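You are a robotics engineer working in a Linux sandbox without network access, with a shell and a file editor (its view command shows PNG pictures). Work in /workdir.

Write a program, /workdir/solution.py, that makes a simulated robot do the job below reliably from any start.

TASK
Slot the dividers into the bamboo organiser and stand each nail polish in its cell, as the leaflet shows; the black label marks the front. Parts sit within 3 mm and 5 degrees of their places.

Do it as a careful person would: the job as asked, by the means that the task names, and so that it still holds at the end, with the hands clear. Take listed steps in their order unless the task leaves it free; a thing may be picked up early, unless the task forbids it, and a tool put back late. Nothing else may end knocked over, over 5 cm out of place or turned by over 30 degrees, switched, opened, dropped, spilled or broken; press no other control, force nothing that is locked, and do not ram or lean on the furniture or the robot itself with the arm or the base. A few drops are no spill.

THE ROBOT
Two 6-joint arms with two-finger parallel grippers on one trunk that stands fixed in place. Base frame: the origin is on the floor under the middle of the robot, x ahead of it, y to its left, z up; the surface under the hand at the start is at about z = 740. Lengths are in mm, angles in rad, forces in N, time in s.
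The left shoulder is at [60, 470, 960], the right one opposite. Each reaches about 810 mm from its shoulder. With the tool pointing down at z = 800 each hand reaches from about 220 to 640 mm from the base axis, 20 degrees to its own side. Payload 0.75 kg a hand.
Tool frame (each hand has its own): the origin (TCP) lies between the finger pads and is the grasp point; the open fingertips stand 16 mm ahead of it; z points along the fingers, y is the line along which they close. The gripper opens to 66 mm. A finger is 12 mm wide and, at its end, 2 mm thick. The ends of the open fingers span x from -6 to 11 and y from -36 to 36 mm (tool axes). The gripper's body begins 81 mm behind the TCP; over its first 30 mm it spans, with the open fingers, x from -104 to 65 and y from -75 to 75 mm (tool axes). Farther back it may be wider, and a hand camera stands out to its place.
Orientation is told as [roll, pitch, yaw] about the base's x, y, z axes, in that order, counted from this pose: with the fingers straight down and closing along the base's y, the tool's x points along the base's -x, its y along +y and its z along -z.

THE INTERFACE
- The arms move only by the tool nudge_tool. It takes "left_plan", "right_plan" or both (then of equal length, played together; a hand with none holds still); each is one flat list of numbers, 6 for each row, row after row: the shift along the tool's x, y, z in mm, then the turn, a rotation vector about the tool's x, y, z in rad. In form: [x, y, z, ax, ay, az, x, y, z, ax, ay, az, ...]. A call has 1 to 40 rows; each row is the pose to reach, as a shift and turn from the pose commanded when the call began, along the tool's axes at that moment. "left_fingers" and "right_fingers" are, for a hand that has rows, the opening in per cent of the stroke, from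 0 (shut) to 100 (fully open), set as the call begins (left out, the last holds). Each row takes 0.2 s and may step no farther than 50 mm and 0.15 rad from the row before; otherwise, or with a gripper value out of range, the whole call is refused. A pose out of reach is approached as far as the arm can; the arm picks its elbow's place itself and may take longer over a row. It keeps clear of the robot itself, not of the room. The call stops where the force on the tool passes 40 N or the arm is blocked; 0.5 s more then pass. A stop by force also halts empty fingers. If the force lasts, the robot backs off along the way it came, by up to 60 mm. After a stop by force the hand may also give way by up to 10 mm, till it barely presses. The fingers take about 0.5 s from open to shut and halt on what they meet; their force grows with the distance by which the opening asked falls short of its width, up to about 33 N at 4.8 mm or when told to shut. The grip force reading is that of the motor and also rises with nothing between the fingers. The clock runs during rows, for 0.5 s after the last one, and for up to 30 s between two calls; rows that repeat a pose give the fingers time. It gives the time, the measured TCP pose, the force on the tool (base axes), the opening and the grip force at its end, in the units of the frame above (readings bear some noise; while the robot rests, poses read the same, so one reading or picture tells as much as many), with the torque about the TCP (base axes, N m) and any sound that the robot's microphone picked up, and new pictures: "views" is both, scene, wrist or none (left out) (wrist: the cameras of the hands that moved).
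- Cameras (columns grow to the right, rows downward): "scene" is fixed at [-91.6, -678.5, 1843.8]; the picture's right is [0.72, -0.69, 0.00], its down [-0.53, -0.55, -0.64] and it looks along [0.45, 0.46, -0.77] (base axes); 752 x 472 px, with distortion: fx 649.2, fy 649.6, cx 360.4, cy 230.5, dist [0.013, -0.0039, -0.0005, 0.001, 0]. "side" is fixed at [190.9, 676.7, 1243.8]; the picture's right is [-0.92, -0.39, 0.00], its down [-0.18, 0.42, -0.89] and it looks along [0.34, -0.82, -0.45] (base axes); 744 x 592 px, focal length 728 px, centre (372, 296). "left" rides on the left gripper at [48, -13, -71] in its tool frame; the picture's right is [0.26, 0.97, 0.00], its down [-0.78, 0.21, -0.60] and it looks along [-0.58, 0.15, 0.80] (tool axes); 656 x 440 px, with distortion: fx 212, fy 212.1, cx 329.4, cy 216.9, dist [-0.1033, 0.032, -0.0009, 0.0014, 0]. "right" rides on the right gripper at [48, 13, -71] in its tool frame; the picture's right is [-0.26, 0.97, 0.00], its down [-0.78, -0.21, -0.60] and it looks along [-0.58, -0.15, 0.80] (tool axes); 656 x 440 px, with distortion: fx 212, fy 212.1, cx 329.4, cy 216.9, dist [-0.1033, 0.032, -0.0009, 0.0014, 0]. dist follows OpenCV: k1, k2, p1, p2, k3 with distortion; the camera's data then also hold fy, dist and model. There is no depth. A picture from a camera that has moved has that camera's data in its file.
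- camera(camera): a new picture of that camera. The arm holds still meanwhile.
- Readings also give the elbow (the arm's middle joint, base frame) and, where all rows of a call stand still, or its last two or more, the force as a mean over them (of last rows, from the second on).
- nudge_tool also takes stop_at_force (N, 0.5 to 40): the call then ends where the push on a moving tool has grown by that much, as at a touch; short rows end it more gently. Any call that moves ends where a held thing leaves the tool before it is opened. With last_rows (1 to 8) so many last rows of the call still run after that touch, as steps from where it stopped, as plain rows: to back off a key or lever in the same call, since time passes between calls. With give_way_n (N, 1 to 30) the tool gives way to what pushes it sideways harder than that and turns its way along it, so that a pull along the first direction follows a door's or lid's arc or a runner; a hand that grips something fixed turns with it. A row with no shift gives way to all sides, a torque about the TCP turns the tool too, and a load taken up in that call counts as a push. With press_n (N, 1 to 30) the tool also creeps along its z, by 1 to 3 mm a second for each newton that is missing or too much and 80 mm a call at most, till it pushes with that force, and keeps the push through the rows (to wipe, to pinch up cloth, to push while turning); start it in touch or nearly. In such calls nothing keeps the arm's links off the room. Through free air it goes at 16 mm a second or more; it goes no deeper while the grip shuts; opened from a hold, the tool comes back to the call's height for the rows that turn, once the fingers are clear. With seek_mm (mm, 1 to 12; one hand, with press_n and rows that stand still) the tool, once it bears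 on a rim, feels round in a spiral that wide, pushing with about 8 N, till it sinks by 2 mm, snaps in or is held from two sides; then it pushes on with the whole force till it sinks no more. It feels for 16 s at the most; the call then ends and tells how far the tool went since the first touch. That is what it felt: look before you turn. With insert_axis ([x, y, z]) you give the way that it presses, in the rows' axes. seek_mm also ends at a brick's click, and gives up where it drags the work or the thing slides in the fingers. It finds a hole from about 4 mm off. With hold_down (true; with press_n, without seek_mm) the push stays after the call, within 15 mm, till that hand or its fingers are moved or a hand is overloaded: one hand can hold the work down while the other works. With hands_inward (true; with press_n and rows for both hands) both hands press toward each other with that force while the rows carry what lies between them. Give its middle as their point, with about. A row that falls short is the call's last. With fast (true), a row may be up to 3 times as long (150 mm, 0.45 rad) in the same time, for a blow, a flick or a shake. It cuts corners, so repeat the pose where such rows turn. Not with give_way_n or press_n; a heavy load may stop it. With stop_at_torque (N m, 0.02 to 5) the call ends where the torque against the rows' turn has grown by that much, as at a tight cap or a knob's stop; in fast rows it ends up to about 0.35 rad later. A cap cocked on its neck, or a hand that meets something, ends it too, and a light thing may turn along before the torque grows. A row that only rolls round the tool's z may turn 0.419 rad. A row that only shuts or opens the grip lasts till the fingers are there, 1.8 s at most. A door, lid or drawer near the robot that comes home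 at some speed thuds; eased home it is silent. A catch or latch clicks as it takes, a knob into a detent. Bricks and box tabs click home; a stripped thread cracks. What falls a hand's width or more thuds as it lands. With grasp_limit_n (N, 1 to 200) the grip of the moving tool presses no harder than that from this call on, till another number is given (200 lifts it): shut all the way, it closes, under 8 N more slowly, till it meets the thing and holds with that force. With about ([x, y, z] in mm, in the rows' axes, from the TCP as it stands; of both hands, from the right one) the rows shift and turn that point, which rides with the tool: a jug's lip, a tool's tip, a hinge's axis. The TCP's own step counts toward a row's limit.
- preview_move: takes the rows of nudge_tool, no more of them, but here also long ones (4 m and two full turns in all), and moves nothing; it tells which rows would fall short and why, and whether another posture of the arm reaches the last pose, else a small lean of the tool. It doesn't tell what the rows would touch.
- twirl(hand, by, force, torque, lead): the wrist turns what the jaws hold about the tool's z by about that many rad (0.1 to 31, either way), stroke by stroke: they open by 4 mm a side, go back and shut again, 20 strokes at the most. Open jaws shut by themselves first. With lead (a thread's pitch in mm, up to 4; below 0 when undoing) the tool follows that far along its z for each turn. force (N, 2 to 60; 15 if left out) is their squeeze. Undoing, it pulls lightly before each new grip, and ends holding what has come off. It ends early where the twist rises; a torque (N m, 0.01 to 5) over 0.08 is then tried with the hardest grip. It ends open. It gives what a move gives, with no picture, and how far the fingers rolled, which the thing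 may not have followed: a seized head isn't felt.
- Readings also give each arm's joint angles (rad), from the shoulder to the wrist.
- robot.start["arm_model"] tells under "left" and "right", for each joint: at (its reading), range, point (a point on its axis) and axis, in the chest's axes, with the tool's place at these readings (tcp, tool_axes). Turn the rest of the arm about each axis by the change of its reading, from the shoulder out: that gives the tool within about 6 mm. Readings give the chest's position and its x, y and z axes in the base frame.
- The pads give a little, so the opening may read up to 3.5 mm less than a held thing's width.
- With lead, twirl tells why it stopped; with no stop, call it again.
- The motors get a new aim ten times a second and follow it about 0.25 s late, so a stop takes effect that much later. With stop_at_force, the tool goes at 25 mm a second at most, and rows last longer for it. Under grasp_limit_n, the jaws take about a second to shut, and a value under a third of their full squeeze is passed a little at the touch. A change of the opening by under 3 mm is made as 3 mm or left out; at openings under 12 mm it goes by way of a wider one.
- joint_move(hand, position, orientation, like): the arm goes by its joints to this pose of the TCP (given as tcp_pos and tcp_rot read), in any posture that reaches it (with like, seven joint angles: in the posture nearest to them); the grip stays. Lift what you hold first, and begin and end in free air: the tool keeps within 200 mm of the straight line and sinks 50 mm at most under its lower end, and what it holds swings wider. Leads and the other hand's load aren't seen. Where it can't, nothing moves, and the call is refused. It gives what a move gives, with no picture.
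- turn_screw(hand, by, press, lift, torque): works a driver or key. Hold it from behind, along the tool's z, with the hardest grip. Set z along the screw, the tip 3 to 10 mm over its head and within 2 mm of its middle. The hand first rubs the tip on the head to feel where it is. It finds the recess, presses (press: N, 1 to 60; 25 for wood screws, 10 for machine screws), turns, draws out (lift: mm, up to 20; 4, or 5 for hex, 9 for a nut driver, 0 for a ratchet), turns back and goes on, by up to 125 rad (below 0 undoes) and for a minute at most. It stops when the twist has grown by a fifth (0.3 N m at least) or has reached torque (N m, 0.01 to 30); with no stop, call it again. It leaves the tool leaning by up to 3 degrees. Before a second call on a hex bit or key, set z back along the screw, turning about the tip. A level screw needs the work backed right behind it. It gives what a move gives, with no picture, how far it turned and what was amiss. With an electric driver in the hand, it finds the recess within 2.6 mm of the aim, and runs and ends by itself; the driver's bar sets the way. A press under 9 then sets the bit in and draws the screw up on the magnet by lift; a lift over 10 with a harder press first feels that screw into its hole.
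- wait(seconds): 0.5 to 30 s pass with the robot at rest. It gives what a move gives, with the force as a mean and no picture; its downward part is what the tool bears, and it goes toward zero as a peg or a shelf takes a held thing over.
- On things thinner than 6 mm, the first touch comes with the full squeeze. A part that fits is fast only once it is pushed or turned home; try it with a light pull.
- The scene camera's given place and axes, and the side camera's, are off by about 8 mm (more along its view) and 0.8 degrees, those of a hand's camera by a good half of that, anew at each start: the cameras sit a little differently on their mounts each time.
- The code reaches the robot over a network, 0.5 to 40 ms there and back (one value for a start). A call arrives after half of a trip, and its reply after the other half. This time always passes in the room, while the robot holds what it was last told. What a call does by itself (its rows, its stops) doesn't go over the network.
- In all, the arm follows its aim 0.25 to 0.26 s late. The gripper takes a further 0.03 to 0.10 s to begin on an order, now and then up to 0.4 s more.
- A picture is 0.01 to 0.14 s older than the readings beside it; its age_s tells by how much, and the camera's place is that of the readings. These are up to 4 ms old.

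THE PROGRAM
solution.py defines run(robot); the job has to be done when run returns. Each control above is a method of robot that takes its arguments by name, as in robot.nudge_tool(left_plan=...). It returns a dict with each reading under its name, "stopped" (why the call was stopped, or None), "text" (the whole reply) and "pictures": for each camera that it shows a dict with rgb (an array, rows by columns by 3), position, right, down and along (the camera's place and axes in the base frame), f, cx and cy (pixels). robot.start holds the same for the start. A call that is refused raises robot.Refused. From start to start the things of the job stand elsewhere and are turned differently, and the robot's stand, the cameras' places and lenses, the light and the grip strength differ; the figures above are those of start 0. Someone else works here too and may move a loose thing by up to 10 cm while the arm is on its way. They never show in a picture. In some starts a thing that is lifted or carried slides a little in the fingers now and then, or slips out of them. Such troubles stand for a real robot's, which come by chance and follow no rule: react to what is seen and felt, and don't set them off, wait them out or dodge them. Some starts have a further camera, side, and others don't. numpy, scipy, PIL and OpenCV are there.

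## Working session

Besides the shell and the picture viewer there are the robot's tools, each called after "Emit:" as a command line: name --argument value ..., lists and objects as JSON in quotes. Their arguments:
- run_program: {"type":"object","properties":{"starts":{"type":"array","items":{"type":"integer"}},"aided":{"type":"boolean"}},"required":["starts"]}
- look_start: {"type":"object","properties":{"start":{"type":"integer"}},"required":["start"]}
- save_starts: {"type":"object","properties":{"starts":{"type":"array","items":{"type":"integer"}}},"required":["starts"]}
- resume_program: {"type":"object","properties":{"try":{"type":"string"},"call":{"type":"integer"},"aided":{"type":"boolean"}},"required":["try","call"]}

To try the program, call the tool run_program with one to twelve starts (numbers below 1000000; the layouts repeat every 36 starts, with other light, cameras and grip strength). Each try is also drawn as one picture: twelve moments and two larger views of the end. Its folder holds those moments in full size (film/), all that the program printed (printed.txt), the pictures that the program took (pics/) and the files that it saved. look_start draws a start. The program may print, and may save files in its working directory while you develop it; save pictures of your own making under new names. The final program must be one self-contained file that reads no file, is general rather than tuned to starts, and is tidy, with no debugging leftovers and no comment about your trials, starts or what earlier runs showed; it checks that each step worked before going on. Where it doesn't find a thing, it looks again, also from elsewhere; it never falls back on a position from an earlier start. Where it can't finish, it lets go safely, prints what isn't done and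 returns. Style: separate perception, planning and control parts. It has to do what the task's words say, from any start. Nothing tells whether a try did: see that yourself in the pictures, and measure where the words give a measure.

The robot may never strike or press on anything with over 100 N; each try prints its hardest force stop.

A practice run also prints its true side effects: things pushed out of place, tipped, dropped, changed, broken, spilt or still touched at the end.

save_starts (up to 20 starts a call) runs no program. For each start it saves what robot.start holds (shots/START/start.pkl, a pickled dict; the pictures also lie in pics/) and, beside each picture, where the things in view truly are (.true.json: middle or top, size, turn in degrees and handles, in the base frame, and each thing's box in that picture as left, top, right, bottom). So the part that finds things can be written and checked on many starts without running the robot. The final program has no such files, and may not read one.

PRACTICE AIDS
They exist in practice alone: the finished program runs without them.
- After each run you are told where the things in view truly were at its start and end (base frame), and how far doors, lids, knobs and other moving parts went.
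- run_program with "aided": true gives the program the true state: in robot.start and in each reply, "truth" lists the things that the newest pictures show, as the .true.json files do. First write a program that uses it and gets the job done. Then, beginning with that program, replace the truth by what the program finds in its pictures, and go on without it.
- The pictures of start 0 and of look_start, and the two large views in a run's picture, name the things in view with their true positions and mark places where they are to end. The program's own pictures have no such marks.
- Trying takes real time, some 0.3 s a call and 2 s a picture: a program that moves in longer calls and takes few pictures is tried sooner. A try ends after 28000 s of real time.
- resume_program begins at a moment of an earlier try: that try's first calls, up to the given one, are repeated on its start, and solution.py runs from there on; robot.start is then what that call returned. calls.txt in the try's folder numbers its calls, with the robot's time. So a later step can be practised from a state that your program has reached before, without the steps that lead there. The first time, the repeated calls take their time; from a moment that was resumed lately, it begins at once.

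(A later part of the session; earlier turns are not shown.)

```bash
cd /workdir && wc -l src/*.py dev/*.py && cat src/10_geometry.py src/20_models.py
```

```text
   171 src/10_geometry.py
   202 src/20_models.py
   260 src/30_vision.py
   103 src/40_estimate.py
   191 src/50_scene.py
   231 src/60_planning.py
   188 src/70_control.py
   390 src/80_job.py
   296 dev/core.py
    18 dev/exp1.py
    30 dev/exp2.py
    22 dev/exp3.py
     8 dev/exp_side.py
    92 dev/hooks.py
    48 dev/kin0.py
  2250 total
import itertools

import cv2
import numpy as np
from scipy.sparse import coo_matrix
from scipy.sparse.csgraph import dijkstra
from scipy.spatial import cKDTree
from scipy.spatial.transform import Rotation

# --------------------------------------------------------------------------------------------------
# Geometry: poses are 4 x 4 matrices, twists are [shift, rotation vector], lengths are in mm.
# --------------------------------------------------------------------------------------------------

X, Y, Z = np.eye(3)
DOWNWARD = np.diag([-1.0, 1.0, -1.0])


def unit(vectors):
    vectors = np.asarray(vectors, float)
    return vectors / np.maximum(np.linalg.norm(vectors, axis=-1, keepdims=True), 1e-9)


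def wrap(angle):
    return (angle + np.pi) % (2 * np.pi) - np.pi


def skew(v):
    return np.array([[0, -v[2], v[1]], [v[2], 0, -v[0]], [-v[1], v[0], 0.0]])


def turn(axis, angle):
    k = skew(axis)
    return np.eye(3) + np.sin(angle) * k + (1 - np.cos(angle)) * k @ k


def pose(position=(0, 0, 0), rotation=None):
    result = np.eye(4)
    result[:3, 3] = position
    if rotation is not None:
        result[:3, :3] = rotation
    return result


def flat_pose(x, y, z, yaw):
    return pose((x, y, z), turn(Z, yaw))


def yaw_of(place):
    return np.arctan2(place[1, 0], place[0, 0])


def inverse(place):
    return pose(-place[:3, :3].T @ place[:3, 3], place[:3, :3].T)


def apply(place, points):
    return np.asarray(points, float) @ place[:3, :3].T + place[:3, 3]


def shifted(place, shift):
    return pose(place[:3, 3] + shift, place[:3, :3])


def twist_pose(twist):
    return pose(twist[:3], turn(unit(twist[3:]), np.linalg.norm(twist[3:])))


def pose_twist(place):
    return np.r_[place[:3, 3], Rotation.from_matrix(place[:3, :3]).as_rotvec()]


def gap(start, end):
    """The shift and the turn from one pose to another, along the axes of their common frame."""
    return np.r_[end[:3, 3] - start[:3, 3], Rotation.from_matrix(end[:3, :3] @ start[:3, :3].T).as_rotvec()]


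def blend(start, end, part):
    step = gap(start, end) * part
    return pose(start[:3, 3] + step[:3], twist_pose(step)[:3, :3] @ start[:3, :3])


def turn_about(point, axis, angle):
    rotation = turn(axis, angle)
    return pose(point - rotation @ point, rotation)


def adjoint(place):
    rotation = place[:3, :3]
    return np.block([[rotation, skew(place[:3, 3]) @ rotation], [np.zeros((3, 3)), rotation]])


def spread(shift, degrees):
    """The covariance of a twist with these standard deviations."""
    return np.diag(np.r_[np.broadcast_to(shift, 3), np.radians(np.broadcast_to(degrees, 3))] ** 2)


def tool_pose(position, yaw, tilt=0.0):
    """The tool pointing down, its tip swung by tilt toward the heading yaw."""
    return pose(position, turn(Z, yaw) @ DOWNWARD @ turn(Y, -tilt))


class Chain:
    """The kinematics of one arm."""

    JOINTS = [0, 1, 3, 4, 5, 6]
    LEVER = np.r_[1, 1, 1, 200, 200, 200]
    MARGIN = np.array([0.1, 0.035, 0.3, 0.1, 0.06, 0.1])

    def __init__(self, model, chest):
        self.zero = np.array(model["at"])[self.JOINTS]
        self.low, self.high = np.array(model["range"])[self.JOINTS].T
        self.points = apply(chest, np.array(model["point"])[self.JOINTS])
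        self.axes = unit(np.array(model["axis"])[self.JOINTS] @ chest[:3, :3].T)
        self.home = chest @ pose(model["tcp"], Rotation.from_matrix(np.array(model["tool_axes"]).T).as_matrix())
        self.shoulder = self.points[1]
        self.wrist = apply(inverse(self.home), self.points[4])
        upper_arm = turn(self.axes[1], self.high[1] - 0.08 - self.zero[1]) @ (self.points[2] - self.shoulder)
        self.lowest_elbow = np.array([np.hypot(*upper_arm[:2]), upper_arm[2]])
        self.forearm = np.linalg.norm(self.points[4] - self.points[2])

    def forward(self, angles):
        """The tool's pose, and the joints' twists in the base frame as columns."""
        place, twists = np.eye(4), np.zeros((6, 6))
        for i, (axis, point, angle) in enumerate(zip(self.axes, self.points, angles - self.zero)):
            twists[3:, i] = place[:3, :3] @ axis
            twists[:3, i] = skew(apply(place, point)) @ twists[3:, i]
            place = place @ turn_about(point, axis, angle)
        return place @ self.home, twists

    def refine(self, angles, position):
        """Coarse joint readings, changed as little as brings the tool to a finely read position."""
        place, twists = self.forward(angles)
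        return angles + np.linalg.pinv((adjoint(pose(-place[:3, 3])) @ twists)[:3]) @ (position - place[:3, 3])

    def solve(self, goal, angles):
        """The joint angles near the given ones that reach the goal, or None."""
        angles = np.array(angles, float)
        for _ in range(40):
            place, twists = self.forward(angles)
            error = gap(place, goal) * self.LEVER
            if np.abs(error).max() < 0.01:
                inside = (angles > self.low + self.MARGIN).all() and (angles < self.high - self.MARGIN).all()
                return angles if inside else None
            jacobian = adjoint(pose(-place[:3, 3])) @ twists * self.LEVER[:, None]
            step = np.linalg.solve(jacobian.T @ jacobian + np.eye(6), jacobian.T @ error)
            angles += step * min(1.0, 0.35 / np.abs(step).max())
        return None

    def posture(self, goal):
        """Elbow-up joint angles for the goal, or None."""
        offset = apply(goal, self.wrist) - self.shoulder
        zero_heading = np.arctan2(*np.cross(self.axes[1], Z)[1::-1])
        for flip in (0, np.pi):
            waist = wrap(self.zero[0] + (np.arctan2(offset[1], offset[0]) - zero_heading + flip) * self.axes[0][2])
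            seed = np.array([waist, 0.0, 1.3, 0.0, 1.3, 0.0])
            place = self.forward(seed)[0]
            if (place[:3, 3] - self.shoulder)[:2] @ offset[:2] > 0:
                seed[5] = yaw_of(inverse(place) @ goal)
                return self.solve(goal, seed)
        return None

    def excess(self, radius, height):
        """How far a wrist so far out from the shoulder and over it is beyond what elbow and shoulder allow."""
        by_elbow = np.hypot(radius, height) - 0.989 * (np.linalg.norm(self.lowest_elbow) + self.forearm)
        by_shoulder = np.hypot(np.maximum(radius - self.lowest_elbow[0], 0), np.minimum(height - self.lowest_elbow[1], 0))
        return np.maximum(by_elbow, by_shoulder - self.forearm)

    def overreach(self, tools):
        """How far these poses of the tool are beyond reach; below zero within it."""
        wrist = tools[..., :3, :3] @ self.wrist + tools[..., :3, 3] - self.shoulder
        return self.excess(np.linalg.norm(wrist[..., :2], axis=-1), wrist[..., 2])
# --------------------------------------------------------------------------------------------------
# Models: the parts, the hand and the leaflet's plan.
# The organiser's frame lies on the table under its middle, with x from the label to the back.
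# A divider's frame is the middle of its top edge, with x along it. A bottle's is its foot.
# --------------------------------------------------------------------------------------------------

TABLE, TRAY_FLOOR = 740.0, 5.0
ORGANISER_HALF = np.array([111.5, 137.0])
WALL, RIB, RIM, FLOOR, PITCH = 8.0, 4.0, 46.0, 6.0, 51.0
DIVIDER_HALF = {"long": 128.5, "short": 103.0}
DIVIDER_HEIGHT, DIVIDER_THICKNESS, NOTCH, NOTCH_MOUTH = 40.0, 5.0, 5.7, 8.0
RACK_KINDS, RACK_PITCH, RACK_HALF = ["short", "long"] * 3 + ["short"], 33.0, np.array([140.0, 120.0])
BODY_RADIUS, CAP_RADIUS, BOTTLE_HEIGHT = 18.0, 9.0, 78.0
BOTTLE_PROFILE = np.array([(0, 0.3), (17.9, 0.3), (17.9, 33.5), (16.7, 36.3), (9.7, 42), (8.4, 77.8), (0, 77.9)])
FULL_OPENING = 66.0

# The leaflet: long dividers first, then the short ones, then the bottles.
SLOTS = ([("long", flat_pose(x * PITCH, 0, RIM, -np.pi / 2)) for x in (1, 0, -1)]
         + [("short", flat_pose(0, y * PITCH, RIM, 0)) for y in (1.5, 0.5, -0.5, -1.5)])
CELLS = {colour: pose((x * PITCH, y * PITCH, FLOOR)) for colour, x, y in (
    ("red", 1.5, 2), ("orange", 1.5, 1), ("yellow", 1.5, 0), ("green", 1.5, -1), ("blue", 1.5, -2),
    ("pink", -0.5, 1), ("purple", -0.5, -1))}

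# Hue, its tolerance (degrees) and the least saturation.
TINTS = {"red": (357, 11, 0.55), "orange": (22, 10, 0.55), "yellow": (54, 12, 0.5), "green": (138, 25, 0.38),
         "blue": (219, 16, 0.48), "purple": (272, 22, 0.4), "pink": (324, 22, 0.17), "bamboo": (38, 22, 0.22)}

# Kinds of edge: of a lit top face, against what lies behind, of wood on the lining, of a finger, of a bottle.
TOP, OUTLINE, BORDER, DARK, PAINT = range(5)


class Shape:
    """Boxes that hide what lies behind them, and points on the edges that a picture shows."""

    def __init__(self):
        self.boxes, self.rows = np.zeros((0, 2, 3)), np.zeros((0, 13))

    def box(self, corner, opposite):
        self.boxes = np.concatenate([self.boxes, np.sort([corner, opposite], axis=0)[None]])

    def edge(self, start, end, face, outward, kind):
        """Points 1 mm apart on the edge where a face with this normal ends toward outward."""
        start, end = np.array(start, float), np.array(end, float)
        count = max(1, int(np.linalg.norm(end - start) - 1))
        along = unit(end - start)
        points = (start + end) / 2 + along * (np.arange(count) - (count - 1) / 2)[:, None]
        self.rows = np.vstack([self.rows, np.c_[points, np.tile(np.r_[along, face, outward, kind], (count, 1))]])

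    def edges(self, eye):
        """The rows of the edge points that are turned toward the eye."""
        to_eye, kind = unit(eye - self.rows[:, :3]), self.rows[:, 12]
        facing, outer_facing = (to_eye * self.rows[:, 6:9]).sum(1), (to_eye * self.rows[:, 9:12]).sum(1)
        return self.rows[(facing > 0.03) & ((kind != OUTLINE) | (outer_facing < 0.02)) | (kind == DARK)]

    def surface(self):
        """Points on the shape that a hand has to keep clear of."""
        return self.rows[::4, :3]

    def hides(self, eye, points):
        ray = points - eye
        ray[np.abs(ray) < 1e-9] = 1e-9
        crossings = (self.boxes[None] - eye) / ray[:, None, None, :]
        enter, leave = crossings.min(2).max(2), crossings.max(2).min(2)
        return ((enter < leave) & (enter < 1) & (leave > 0)).any(1)


class BottleShape(Shape):
    """A solid of revolution, whose outline depends on where it is seen from."""

    def __init__(self, colour):
        super().__init__()
        self.colour = colour

    def edges(self, eye):
        outline, rings = Shape(), []
        bearing, distance = np.arctan2(eye[1], eye[0]), np.hypot(eye[0], eye[1])
        normals = unit(np.diff(BOTTLE_PROFILE, axis=0)[:, ::-1] * (1, -1))
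        for start, end, (out, up) in zip(BOTTLE_PROFILE[1:-2], BOTTLE_PROFILE[2:-1], normals[1:-1]):
            cosine = (start[0] * out + (start[1] - eye[2]) * up) / (out * distance + 1e-9)
            for side in (-1, 1) if abs(cosine) < 0.95 else ():
                radial = turn(Z, bearing + side * np.arccos(cosine)) @ X
                outline.edge(radial * start[0] + Z * start[1], radial * end[0] + Z * end[1], 0 * Z, radial * out + Z * up, PAINT)
        for (radius, height), below, above in zip(BOTTLE_PROFILE[1:-1], normals, normals[1:]):
            angles = np.arange(0, 2 * np.pi, 1 / radius)
            radial = np.c_[np.cos(angles), np.sin(angles), 0 * angles]
            points, faces = radial * radius + Z * height, [radial * out + Z * up for out, up in (below, above)]
            seen = [((eye - points) * face).sum(1) > 0 for face in faces]
            keep = (seen[0] != seen[1]) | seen[1] & (height > BOTTLE_HEIGHT - 1) & (unit(eye - Z * height)[2] > 0.3)
            outward = np.where((seen[0] & seen[1])[:, None], radial, unit(faces[0] + faces[1]))
            rings.append(np.c_[points, np.cross(Z, radial), 0 * points, outward, 0 * angles + PAINT][keep])
        return np.vstack([outline.rows] + rings)

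    def surface(self):
        heights = np.r_[1, 17, 34, 48:BOTTLE_HEIGHT:9.8]
        return np.array([turn(Z, angle) @ (np.interp(z, *BOTTLE_PROFILE[1:-1].T[::-1]), 0, z)
                         for z in heights for angle in np.arange(0, 6.2, np.pi / 5)])

    def hides(self, eye, points):
        way = unit(eye - points)
        nearest = np.clip(((Z * BOTTLE_HEIGHT / 2 - points) * way).sum(1), 40, np.linalg.norm(eye - points, axis=1))
        samples = points[:, None] + way[:, None] * (nearest[:, None] + np.arange(-39, 42, 2.0))[..., None]
        return (np.hypot(samples[..., 0], samples[..., 1]) < np.interp(samples[..., 2], *BOTTLE_PROFILE[1:-1].T[::-1], 0, 0)).any(1)


def between_slots(half, centres, width):
    ends = [-half] + [centre + side * width / 2 for centre in centres for side in (-1, 1)] + [half]
    return list(zip(ends[::2], ends[1::2]))


def grid_lines(count):
    return (np.arange(count) - (count - 1) / 2) * PITCH


def organiser_shape():
    shape = Shape()
    for axis, side in itertools.product((0, 1), (-1, 1)):
        out, along = np.eye(3)[axis] * side, np.eye(3)[1 - axis]
        span = along * ORGANISER_HALF[1 - axis]
        outer, groove, inner = (out * (ORGANISER_HALF[axis] - depth) for depth in (0, WALL, WALL + RIB))
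        shape.box(outer - span, groove + span + Z * RIM)
        shape.edge(outer - span + Z * RIM, outer + span + Z * RIM, Z, out, TOP)
        shape.edge(outer - span + Z * 2, outer + span + Z * 2, out, -Z, OUTLINE)
        ribs = between_slots(ORGANISER_HALF[1 - axis] - WALL - RIB, grid_lines(4 - axis), NOTCH_MOUTH)
        for i, (start, end) in enumerate(np.array(ribs)[..., None] * along):
            shape.box(inner + start, groove + end + Z * RIM)
            shape.edge(inner + start + Z * RIM, inner + end + Z * RIM, Z, -out, TOP)
            shape.edge(inner + start + Z * FLOOR, inner + end + Z * FLOOR, -out, -Z, BORDER)
            if i > 0:
                shape.edge(inner + start + Z * RIM, groove + start + Z * RIM, Z, -along, TOP)
            if i < len(ribs) - 1:
                shape.edge(inner + end + Z * RIM, groove + end + Z * RIM, Z, along, TOP)
    return shape


def divider_shape(kind):
    """Long dividers are notched from above, short ones from below."""
    shape = Shape()
    half, y, height = DIVIDER_HALF[kind], DIVIDER_THICKNESS / 2, DIVIDER_HEIGHT
    upper, lower = (grid_lines(4), []) if kind == "long" else ([], grid_lines(3))
    for notches, top in ((upper, 0), (lower, -height / 2)):
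        for start, end in between_slots(half, notches, NOTCH):
            shape.box((start, -y, top - height / 2), (end, y, top))
    for side in (-1, 1):
        for start, end in between_slots(half, upper, NOTCH_MOUTH):
            shape.edge((start, side * y, 0), (end, side * y, 0), Z, side * Y, TOP)
            x = end if side > 0 else start
            shape.edge((x, -y, 0), (x, y, 0), Z, side * X, TOP)
        for start, end in between_slots(half, lower, NOTCH_MOUTH):
            shape.edge((start, side * y, -height), (end, side * y, -height), side * Y, -Z, OUTLINE)
        for way in (-1, 1):
            corner = (way * half, side * y, 2 - height), (way * half, side * y, 0)
            shape.edge(*corner, side * Y, way * X, OUTLINE)
            shape.edge(*corner, way * X, side * Y, OUTLINE)
    return shape


def joined(parts):
    """One shape from (shape, pose) pairs that are turned by about whole right angles."""
    whole = Shape()
    for shape, place in parts:
        rows = shape.rows.copy()
        rows[:, :12] = (rows[:, :12].reshape(-1, 3) @ place[:3, :3].T).reshape(-1, 12)
        rows[:, :3] += place[:3, 3]
        whole.rows = np.vstack([whole.rows, rows])
        for corners in shape.boxes:
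            whole.box(*apply(place, corners))
    return whole


# One finger in the tool frame, y counted from its inner face: two convex hulls; its outline and its cut-out.
FINGER_HULLS = [np.array(corners, float) for corners in (
    [(8.4, 0, 15.6), (-1.4, 0, 15.5), (8.4, 2.3, 14.8), (20, 27, -42), (22, 3, -42), (-26, 7, -53), (-22, 22, -53)],
    [(31, 3, -51), (31, 26, -51), (24, 26, -42), (32, 28, -59), (28, 28, -67), (-26, 6, -53), (-26, 6, -68),
     (22, 3, -70), (22, 30, -70)])]
FINGER_OUTLINE = [((8.58, 2.25, 14.66), (17.18, 20.85, -28.17), Y), ((-0.59, -0.26, 15.62), (-23.66, 6.15, -47.47), -X),
                  ((8.45, -0.04, 14.72), (-1.32, -0.25, 14.35), Z), ((0.98, 2.21, -6.82), (-16.34, 7.01, -54.76), -X),
                  ((-15.72, 7.22, -56.8), (-4.31, 7.31, -56.81), -Z), ((3.05, 2.32, -6.76), (6.0, 3.88, -22.09), X)]


def finger_shape(opening):
    shape = Shape()
    for side, (start, end, outward) in itertools.product((-1, 1), FINGER_OUTLINE):
        start, end = ((np.array(point) + Y * opening / 2) * (1, side, 1) for point in (start, end))
        shape.edge(start, end, np.zeros(3), outward * (1, side, 1), DARK)
    return shape


def hand_shape(opening):
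    """Generous boxes round the fingers, the gripper's body, its camera and the wrist."""
    shape = Shape()
    for side, (back, front, thickness, high, low) in itertools.product((-1, 1), (
            (-7, 14, 9, -6, 18), (-16, 21, 17, -32, -6), (-26, 34, 32, -81, -32))):
        shape.box((back, side * (opening / 2 - 1), high), (front, side * (opening / 2 + thickness), low))
    shape.box((-42, -77, -125), (42, 77, -78))
    shape.box((30, -28, -105), (70, 28, -66))
    shape.box((-122, -28, -160), (-30, 28, -92))
    shape.box((-45, -45, -260), (45, 45, -120))
    return shape


ORGANISER = organiser_shape()
DIVIDERS = {kind: divider_shape(kind) for kind in DIVIDER_HALF}
```

```bash
cd /workdir && cat src/30_vision.py src/40_estimate.py
```

```text
# --------------------------------------------------------------------------------------------------
# Perception, part 1: finding shapes in one picture and fitting them to its edges.
# --------------------------------------------------------------------------------------------------

class View:
    """A picture with its lens, and the part of it that the fingers leave free."""

    def __init__(self, picture, camera):
        self.camera = camera
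        self.rgb = picture["rgb"].astype(np.float32)
        self.focal = np.array([picture["f"], picture.get("fy", picture["f"])])
        self.centre = np.array([picture["cx"], picture["cy"]])
        self.distortion = np.array(picture.get("dist", np.zeros(5)), float)
        self.free = np.zeros(self.rgb.shape[:2], np.uint8)
        self.free[3:-3, 3:-3] = 1

    def project(self, points):
        depth = np.maximum(points[..., 2], 1e-3)
        x, y = np.clip(points[..., 0] / depth, -20, 20), np.clip(points[..., 1] / depth, -20, 20)
        k1, k2, p1, p2, k3 = self.distortion
        r2 = x * x + y * y
        near = np.minimum(r2, 6.0)
        gain = 1 + near * (k1 + near * (k2 + near * k3))
        return np.stack([x * gain + 2 * p1 * x * y + p2 * (r2 + 2 * x * x),
                         y * gain + p1 * (r2 + 2 * y * y) + 2 * p2 * x * y], -1) * self.focal + self.centre

    def sample(self, pixels, image=None):
        pixels = pixels.astype(np.float32)
        return cv2.remap(self.rgb if image is None else image, pixels[..., 0], pixels[..., 1], cv2.INTER_LINEAR,
                         borderMode=cv2.BORDER_REPLICATE)

    def is_free(self, pixels):
        height, width = self.free.shape
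        return self.free[np.clip(np.round(pixels[..., 1]), 0, height - 1).astype(int),
                         np.clip(np.round(pixels[..., 0]), 0, width - 1).astype(int)] > 0

    def mask_fingers(self, tool, opening, margin=6):
        mask = np.zeros_like(self.free)
        mix = np.linspace(0, 1, 7)[:, None, None, None]
        for side, hull in itertools.product((-1, 1), FINGER_HULLS):
            corners = apply(tool, (hull + Y * opening / 2) * (1, side, 1))
            points = (corners[:, None] * mix + corners[None] * (1 - mix)).reshape(-1, 3)
            pixels = np.clip(self.project(points[points[:, 2] > 3]), -3000, 3000)
            cv2.fillConvexPoly(mask, cv2.convexHull(pixels.astype(np.int32)), 1)
        self.free[cv2.dilate(mask, np.ones((2 * margin + 1,) * 2, np.uint8)) > 0] = 0


def likeness(rgb, tint):
    """How well the colours of an image match a named tint, from 0 to 1."""
    hue, tolerance, least = TINTS[tint]
    hsv = cv2.cvtColor(rgb.astype(np.float32) / 255, cv2.COLOR_RGB2HSV)
    off = np.degrees(wrap(np.radians(hsv[..., 0] - hue))) / tolerance
    return (np.exp(-off ** 4) * np.clip((hsv[..., 1] - least) / 0.12 + 0.8, 0, 1)
            * np.clip(hsv[..., 2] / 0.06 - 1.5, 0, 1)).astype(np.float32)


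class EdgeScan:
    """The visible edge points of a shape at a pose, and what the picture shows across each of them."""

    STEP = 0.5

    def __init__(self, view, shape, place, others, reach, spacing=3.0):
        eye = inverse(place)[:3, 3]
        rows, tangent = self._visible(view, shape, place, others, spacing)
        self.count = len(rows)
        if not self.count:
            return
        points = apply(place, rows[:, :3])
        self.pixels = view.project(points)
        normal = tangent[:, ::-1] * (1, -1)
        inward = view.project(apply(place, rows[:, :3] - 0.2 * rows[:, 9:12])) - self.pixels
        normal *= np.where((normal * inward).sum(1) < 0, -1, 1)[:, None]
        slope = np.stack([((view.project(points + 0.01 * a) - self.pixels) * normal).sum(1) * 100 for a in (X, Y, Z)], 1)
        self.jacobian = np.hstack([slope, np.cross(points, slope)])
        steps = int(reach / self.STEP) + 1
        self.offsets = np.arange(-steps, steps + 1) * self.STEP
        line = self.pixels[:, None] + normal[:, None] * (np.arange(-steps - 2, steps + 3) * self.STEP)[None, :, None]
        colour = sum(view.sample(line + tangent[:, None] * along) for along in (-1.2, 0, 1.2)) / 3
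        if isinstance(shape, BottleShape):
            contrast = self._paint_contrast(colour, shape.colour)
        else:
            contrast = self._wood_contrast(colour, rows[:, 12:], (unit(eye - rows[:, :3]) * rows[:, 9:12]).sum(1) > 0.05)
        usable = view.is_free(line[:, 2:-2])
        self.response = np.where(usable, contrast ** 2 / (contrast ** 2 + 0.15 ** 2), 0.3)
        change = colour[:, 3:-1] - colour[:, 1:-3] + 0.5 * (colour[:, 4:] - colour[:, :-4])
        self.sharpness = np.linalg.norm(change, axis=2) * (contrast > 0.05) * usable

    @staticmethod
    def _visible(view, shape, place, others, spacing):
        eye = inverse(place)[:3, 3]
        rows = shape.edges(eye)
        points = apply(place, rows[:, :3])
        pixels = view.project(points)
        keep = (points[:, 2] > 8) & view.is_free(pixels)
        rows, pixels = rows[keep], pixels[keep]
        tangent = view.project(apply(place, rows[:, :3] + 0.2 * rows[:, 3:6])) - pixels
        keep = np.diff(np.cumsum(np.linalg.norm(tangent, axis=1) * 5 / spacing).astype(int), prepend=-1) > 0
        rows, tangent = rows[keep], unit(tangent[keep])
        lifted = rows[:, :3] + 0.3 * rows[:, 6:9] + 0.3 * rows[:, 9:12] * (rows[:, 12:] != BORDER)
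        keep = ~shape.hides(eye, lifted)
        for other, other_place in others:
            relative = inverse(other_place) @ place
            keep[keep] = ~other.hides(apply(relative, eye), apply(relative, lifted[keep]))
        return rows[keep], tangent[keep]

    @staticmethod
    def _wood_contrast(colour, kind, wood_beyond):
        """Top faces are lighter than what adjoins them, wood is warmer than all else, fingers are darker."""
        light = np.log(colour[..., :2].mean(2) + 20)
        warmth = np.log((colour[..., 0] + 20) / (colour[..., 2] + 20))
        lighter, warmer = light[:, 4:] - light[:, :-4], warmth[:, 4:] - warmth[:, :-4]
        lighter = np.maximum(lighter * ((kind == TOP) * 1.0 - (kind == DARK)), 0)
        warmer = np.maximum(warmer, 0) * np.where((kind == TOP) & wood_beyond[:, None] | (kind == DARK), 0, 1.3)
        return np.hypot(lighter, warmer)

    @staticmethod
    def _paint_contrast(colour, tint):
        """Any change of colour counts, the more so where it leads inward to the bottle's own hue."""
        logs = np.log(colour + 20)
        step = logs[:, 4:] - logs[:, :-4]
        hue = np.cos(np.radians(TINTS[tint][0] - np.array([0, 120, 240]))) * np.sqrt(2 / 3)
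        return 0.7 * np.linalg.norm(step - 0.5 * step.mean(2, keepdims=True), axis=2) + 1.6 * np.maximum(step @ hue, 0)

    def peaks(self):
        """The offset of the best edge on each line, and its strength."""
        s = self.sharpness
        is_peak = (s[:, 1:-1] >= s[:, :-2]) & (s[:, 1:-1] > s[:, 2:]) & (s[:, :-2] > 0) & (s[:, 2:] > 0)
        nearness = np.exp(-0.5 * (self.offsets[1:-1] / self.offsets[-1] * 1.5) ** 2)
        merit = is_peak * self.response[:, 1:-1] * s[:, 1:-1] ** 0.5 * nearness
        row, best = np.arange(self.count), merit.argmax(1) + 1
        before, at, after = s[row, best - 1], s[row, best], s[row, best + 1]
        found = merit[row, best - 1] > 0
        fine = np.where(found, 0.5 * (before - after) / np.minimum(before - 2 * at + after, -1e-6), 0)
        return self.offsets[best] + fine * self.STEP, self.response[row, best] * found


class Fit:
    """A shape's pose in a picture. Its edges ask for a twist from there with matrix @ twist = target."""

    def __init__(self, view, shape, guess, covariance, others):
        self.view, self.shape, self.others = view, shape, others
        self.pose, self.share, self.count, self.in_view = guess, 0.0, 0, 0
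        scale = np.r_[1, 1, 1, 150, 150, 150]
        values, vectors = np.linalg.eigh(covariance * np.outer(scale, scale))
        basis = vectors * np.sqrt(np.maximum(values, 1e-6)) / scale[:, None]
        random = np.random.default_rng(0)
        for part in (1.0, 0.4, 0.15):
            if not self._search(basis * part, random):
                break
        self._refine(basis, np.linalg.solve(basis, pose_twist(self.pose @ inverse(guess))))

    def _search(self, basis, random):
        """Moves to the pose within the prior whose edges respond best; tells whether the prior was wide."""
        probe = EdgeScan(self.view, self.shape, self.pose, self.others, 1, 6.0)
        if probe.count < 4:
            return False
        reach = float(np.clip(2.5 * np.percentile(np.linalg.norm(probe.jacobian @ basis, axis=1), 80), 3, 70))
        scan = EdgeScan(self.view, self.shape, self.pose, self.others, reach, 5.0 if probe.count > 40 else 2.5)
        if scan.count < 4:
            return False
        effect = scan.jacobian @ basis
        middle, rows = len(scan.offsets) // 2, np.arange(scan.count)
        curvature, axes = np.linalg.eigh(effect.T @ effect / scan.count)
        cloud, blur = random.standard_normal((1500, 6)), reach / 7
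        while True:
            smooth = cv2.dilate(scan.response.astype(np.float32), np.ones((1, 2 * int(blur) + 1), np.uint8))
            smooth = cv2.GaussianBlur(smooth, (0, 1), max(blur / scan.STEP * 0.7, 0.5))
            smooth[:, [0, -1]] = 0.1
            for _ in range(2):
                columns = np.clip(np.rint(cloud @ effect.T / scan.STEP).astype(int) + middle, 0, 2 * middle)
                best = cloud[np.argsort(0.003 * (cloud ** 2).sum(1) - smooth[rows, columns].mean(1))[:60]]
                scatter = axes / np.sqrt(np.maximum(curvature, 0) / (0.5 * blur) ** 2 + 6)
                cloud = np.vstack([best, np.repeat(best, 9, 0) + random.standard_normal((540, 6)) @ scatter.T])
            if blur < 1:
                self.pose = twist_pose(basis @ best[0]) @ self.pose
                return reach > 8
            blur *= 0.65

    def _refine(self, basis, moved):
        for reach, tolerance in ((4, 2.0), (3, 1.2), (2, 0.8), (2, 0.6)):
            scan = EdgeScan(self.view, self.shape, self.pose, self.others, reach)
            if scan.count < 8:
                return
            offset, strength = scan.peaks()
            effect, step = scan.jacobian @ basis, np.zeros(6)
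            for _ in range(4):
                weight = strength / (1 + ((offset - effect @ step) / tolerance) ** 2) ** 2
                step = np.linalg.solve(effect.T @ (effect * weight[:, None]) + np.eye(6), effect.T @ (weight * offset) - moved)
            moved = moved + step
            self.pose = twist_pose(basis @ step) @ self.pose
        residual = offset - effect @ step
        self.pixels, self.good = scan.pixels, (strength > 0.3) & (np.abs(residual) < 1.0)
        self.in_view, self.count, self.share = scan.count, int(self.good.sum()), float(self.good.mean())
        self.surprise = float(np.linalg.norm(moved))
        if isinstance(self.shape, BottleShape):
            self.share *= min(1.0, self._fill() / 0.3)
        orthogonal, self.matrix = np.linalg.qr(scan.jacobian * np.sqrt(weight)[:, None])
        self.target = orthogonal.T @ (residual * np.sqrt(weight))

    def _fill(self):
        """How much of what lies just inside a bottle's outline has its colour."""
        axis = self.view.project(apply(self.pose, np.outer([20, 30, 50, 60, 70], Z)))
        nearest = axis[np.linalg.norm(self.pixels[:, None] - axis, axis=2).argmin(1)]
        inside = np.stack([self.pixels + (nearest - self.pixels) * part for part in (0.25, 0.5)])
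        return likeness(self.view.sample(inside), self.shape.colour).mean()


def table_grid(height, cell):
    x, y = np.meshgrid(np.arange(150, 860, cell), np.arange(-720, 720, cell), indexing="ij")
    return np.stack([x, y, np.full(x.shape, height)], -1).astype(float)


def propose_wood(view, camera, shape, height, count=6, cell=5.0):
    """Level poses at this height where the picture's bamboo-coloured patches resemble the shape, best first."""
    grid = table_grid(height + shape.boxes[..., 2].mean() + 8, cell)
    pixels = view.project(apply(inverse(camera), grid))
    wood = np.where(view.is_free(pixels), view.sample(pixels, likeness(view.rgb, "bamboo")), 0.35).astype(np.float32)
    offsets = np.stack(np.meshgrid(*[np.arange(-44, 45) * cell] * 2, indexing="ij"), -1)
    yaws, scores = np.radians(np.arange(-90, 90, 7.5)), []
    for yaw in yaws:
        local = (offsets @ turn(Z, yaw)[:2, :2])[:, :, None]
        outside = np.maximum(np.maximum(shape.boxes[:, 0, :2] - local, local - shape.boxes[:, 1, :2]), 0)
        distance = np.linalg.norm(outside, axis=-1).min(-1)
        on, off = distance < 7, (distance > 28) & (distance < 60)
        scores.append(cv2.filter2D(wood, -1, (on / on.sum() - off / off.sum()).astype(np.float32)))
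    scores, found = np.array(scores), []
    for _ in range(count):
        k, i, j = np.unravel_index(scores.argmax(), scores.shape)
        if scores[k, i, j] < 0.15:
            break
        found.append(flat_pose(*grid[i, j, :2], height, yaws[k]))
        scores[np.arange(k - 2, k + 3) % len(yaws), max(i - 4, 0):i + 5, max(j - 4, 0):j + 5] = -1
    return found


def propose_bottles(view, camera, colours, count=3, cell=4.0):
    """For each colour, poses of a standing bottle whose outline that colour fills, best first."""
    feet = table_grid(TABLE + TRAY_FLOOR, cell)
    toward = unit(camera[:3, 3] - feet)
    across = unit(np.cross(Z, toward))
    upward = np.cross(toward, across)
    top, foot = Z * BOTTLE_HEIGHT + upward * CAP_RADIUS * toward[..., 2:], -upward * BODY_RADIUS * toward[..., 2:]
    inside = [Z * z + across * s for z, s in ((32, -12), (32, 12), (24, 0), (42, 0), (56, 0), (68, 0))]
    inside += [top - upward * 3, top - upward * 7]
    outside = [Z * z + across * s for z, s in ((20, -25), (20, 25), (50, -22), (50, 22), (72, -17), (72, 17))]
    outside += [top + upward * 10, foot - upward * 4, foot - upward * 10]
    pixels = [view.project(apply(inverse(camera), feet + offset)) for offset in inside + outside]
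    weights = [1 / len(inside)] * len(inside) + [-1 / len(outside)] * len(outside)
    found = {}
    for colour in colours:
        image = likeness(view.rgb, colour) * view.free
        scores = sum(weight * view.sample(p, image) for weight, p in zip(weights, pixels))
        scores, found[colour] = cv2.GaussianBlur(scores, (0, 0), 0.8), []
        for _ in range(count):
            i, j = np.unravel_index(scores.argmax(), scores.shape)
            if scores[i, j] < 0.35:
                break
            found[colour].append(pose(feet[i, j]))
            scores[max(i - 5, 0):i + 6, max(j - 5, 0):j + 6] = -1
    return found
# --------------------------------------------------------------------------------------------------
# Perception, part 2: one Kalman filter over the arms' errors, the cameras' mounts and the parts' poses.
# --------------------------------------------------------------------------------------------------

class Frame:
    """A pose within a parent frame, with six error terms: a twist along its own axes."""

    def __init__(self, parent, local, terms):
        self.parent, self.local, self.terms = parent, local, terms

    def effect(self, place):
        return adjoint(place)

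    def correct(self, error):
        self.local = self.local @ twist_pose(error)


class ArmFrame(Frame):
    """The end of an arm, whose six error terms are offsets of the joints' readings."""

    def __init__(self, chain, terms):
        super().__init__(None, np.eye(4), terms)
        self.chain, self.offsets = chain, np.zeros(6)

    def read(self, angles):
        self.angles = angles
        self.local, self.twists = self.chain.forward(angles + self.offsets)

    def effect(self, place):
        return self.twists

    def correct(self, error):
        self.offsets = self.offsets + error
        self.read(self.angles)


class Estimate:
    """A tree of named frames with the joint covariance of their errors."""

    def __init__(self):
        self.frames, self.covariance = {}, np.zeros((0, 0))

    def _terms(self, name, covariance):
        if name in self.frames:
            terms = self.frames[name].terms
        else:
            terms = slice(len(self.covariance), len(self.covariance) + 6)
            self.covariance = np.pad(self.covariance, (0, 6))
        self.covariance[terms], self.covariance[:, terms] = 0, 0
        self.covariance[terms, terms] = covariance
        return terms

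    def put(self, name, parent, local, covariance):
        self.frames[name] = Frame(parent, local, self._terms(name, covariance))

    def put_arm(self, name, chain, covariance):
        self.frames[name] = ArmFrame(chain, self._terms(name, covariance))

    def loosen(self, name, covariance):
        terms = self.frames[name].terms
        self.covariance[terms, terms] += covariance

    def fade(self, name, keep, covariance):
        """Lets a frame's error relax toward zero with this covariance, keeping a part of it."""
        frame = self.frames[name]
        frame.local = twist_pose(pose_twist(frame.local) * keep)
        self.covariance[frame.terms] *= keep
        self.covariance[:, frame.terms] *= keep
        self.loosen(name, covariance * (1 - keep ** 2))

    def _locate(self, name):
        if name is None:
            return np.eye(4), np.zeros((6, len(self.covariance)))
        frame = self.frames[name]
        place, jacobian = self._locate(frame.parent)
        place = place @ frame.local
        jacobian[:, frame.terms] += frame.effect(place)
        return place, jacobian

    def relation(self, name, within):
        """A frame's pose within another, and how the error terms move it there."""
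        (place, jacobian), (base, base_jacobian) = self._locate(name), self._locate(within)
        return inverse(base) @ place, adjoint(inverse(base)) @ (jacobian - base_jacobian)

    def pose(self, name, within=None):
        return self.relation(name, within)[0]

    def predict(self, name, within):
        place, jacobian = self.relation(name, within)
        return place, jacobian @ self.covariance @ jacobian.T

    def learn(self, name, within, fit):
        total = np.zeros(len(self.covariance))
        for _ in range(3):
            place, jacobian = self.relation(name, within)
            effect = fit.matrix @ jacobian
            gain = np.linalg.solve(effect @ self.covariance @ effect.T + np.eye(6), effect @ self.covariance).T
            error = gain @ (fit.target - fit.matrix @ pose_twist(place @ inverse(fit.pose)) + effect @ total)
            for frame in self.frames.values():
                frame.correct((error - total)[frame.terms])
            total = error
        self.covariance -= gain @ effect @ self.covariance
        self.covariance = (self.covariance + self.covariance.T) / 2
```

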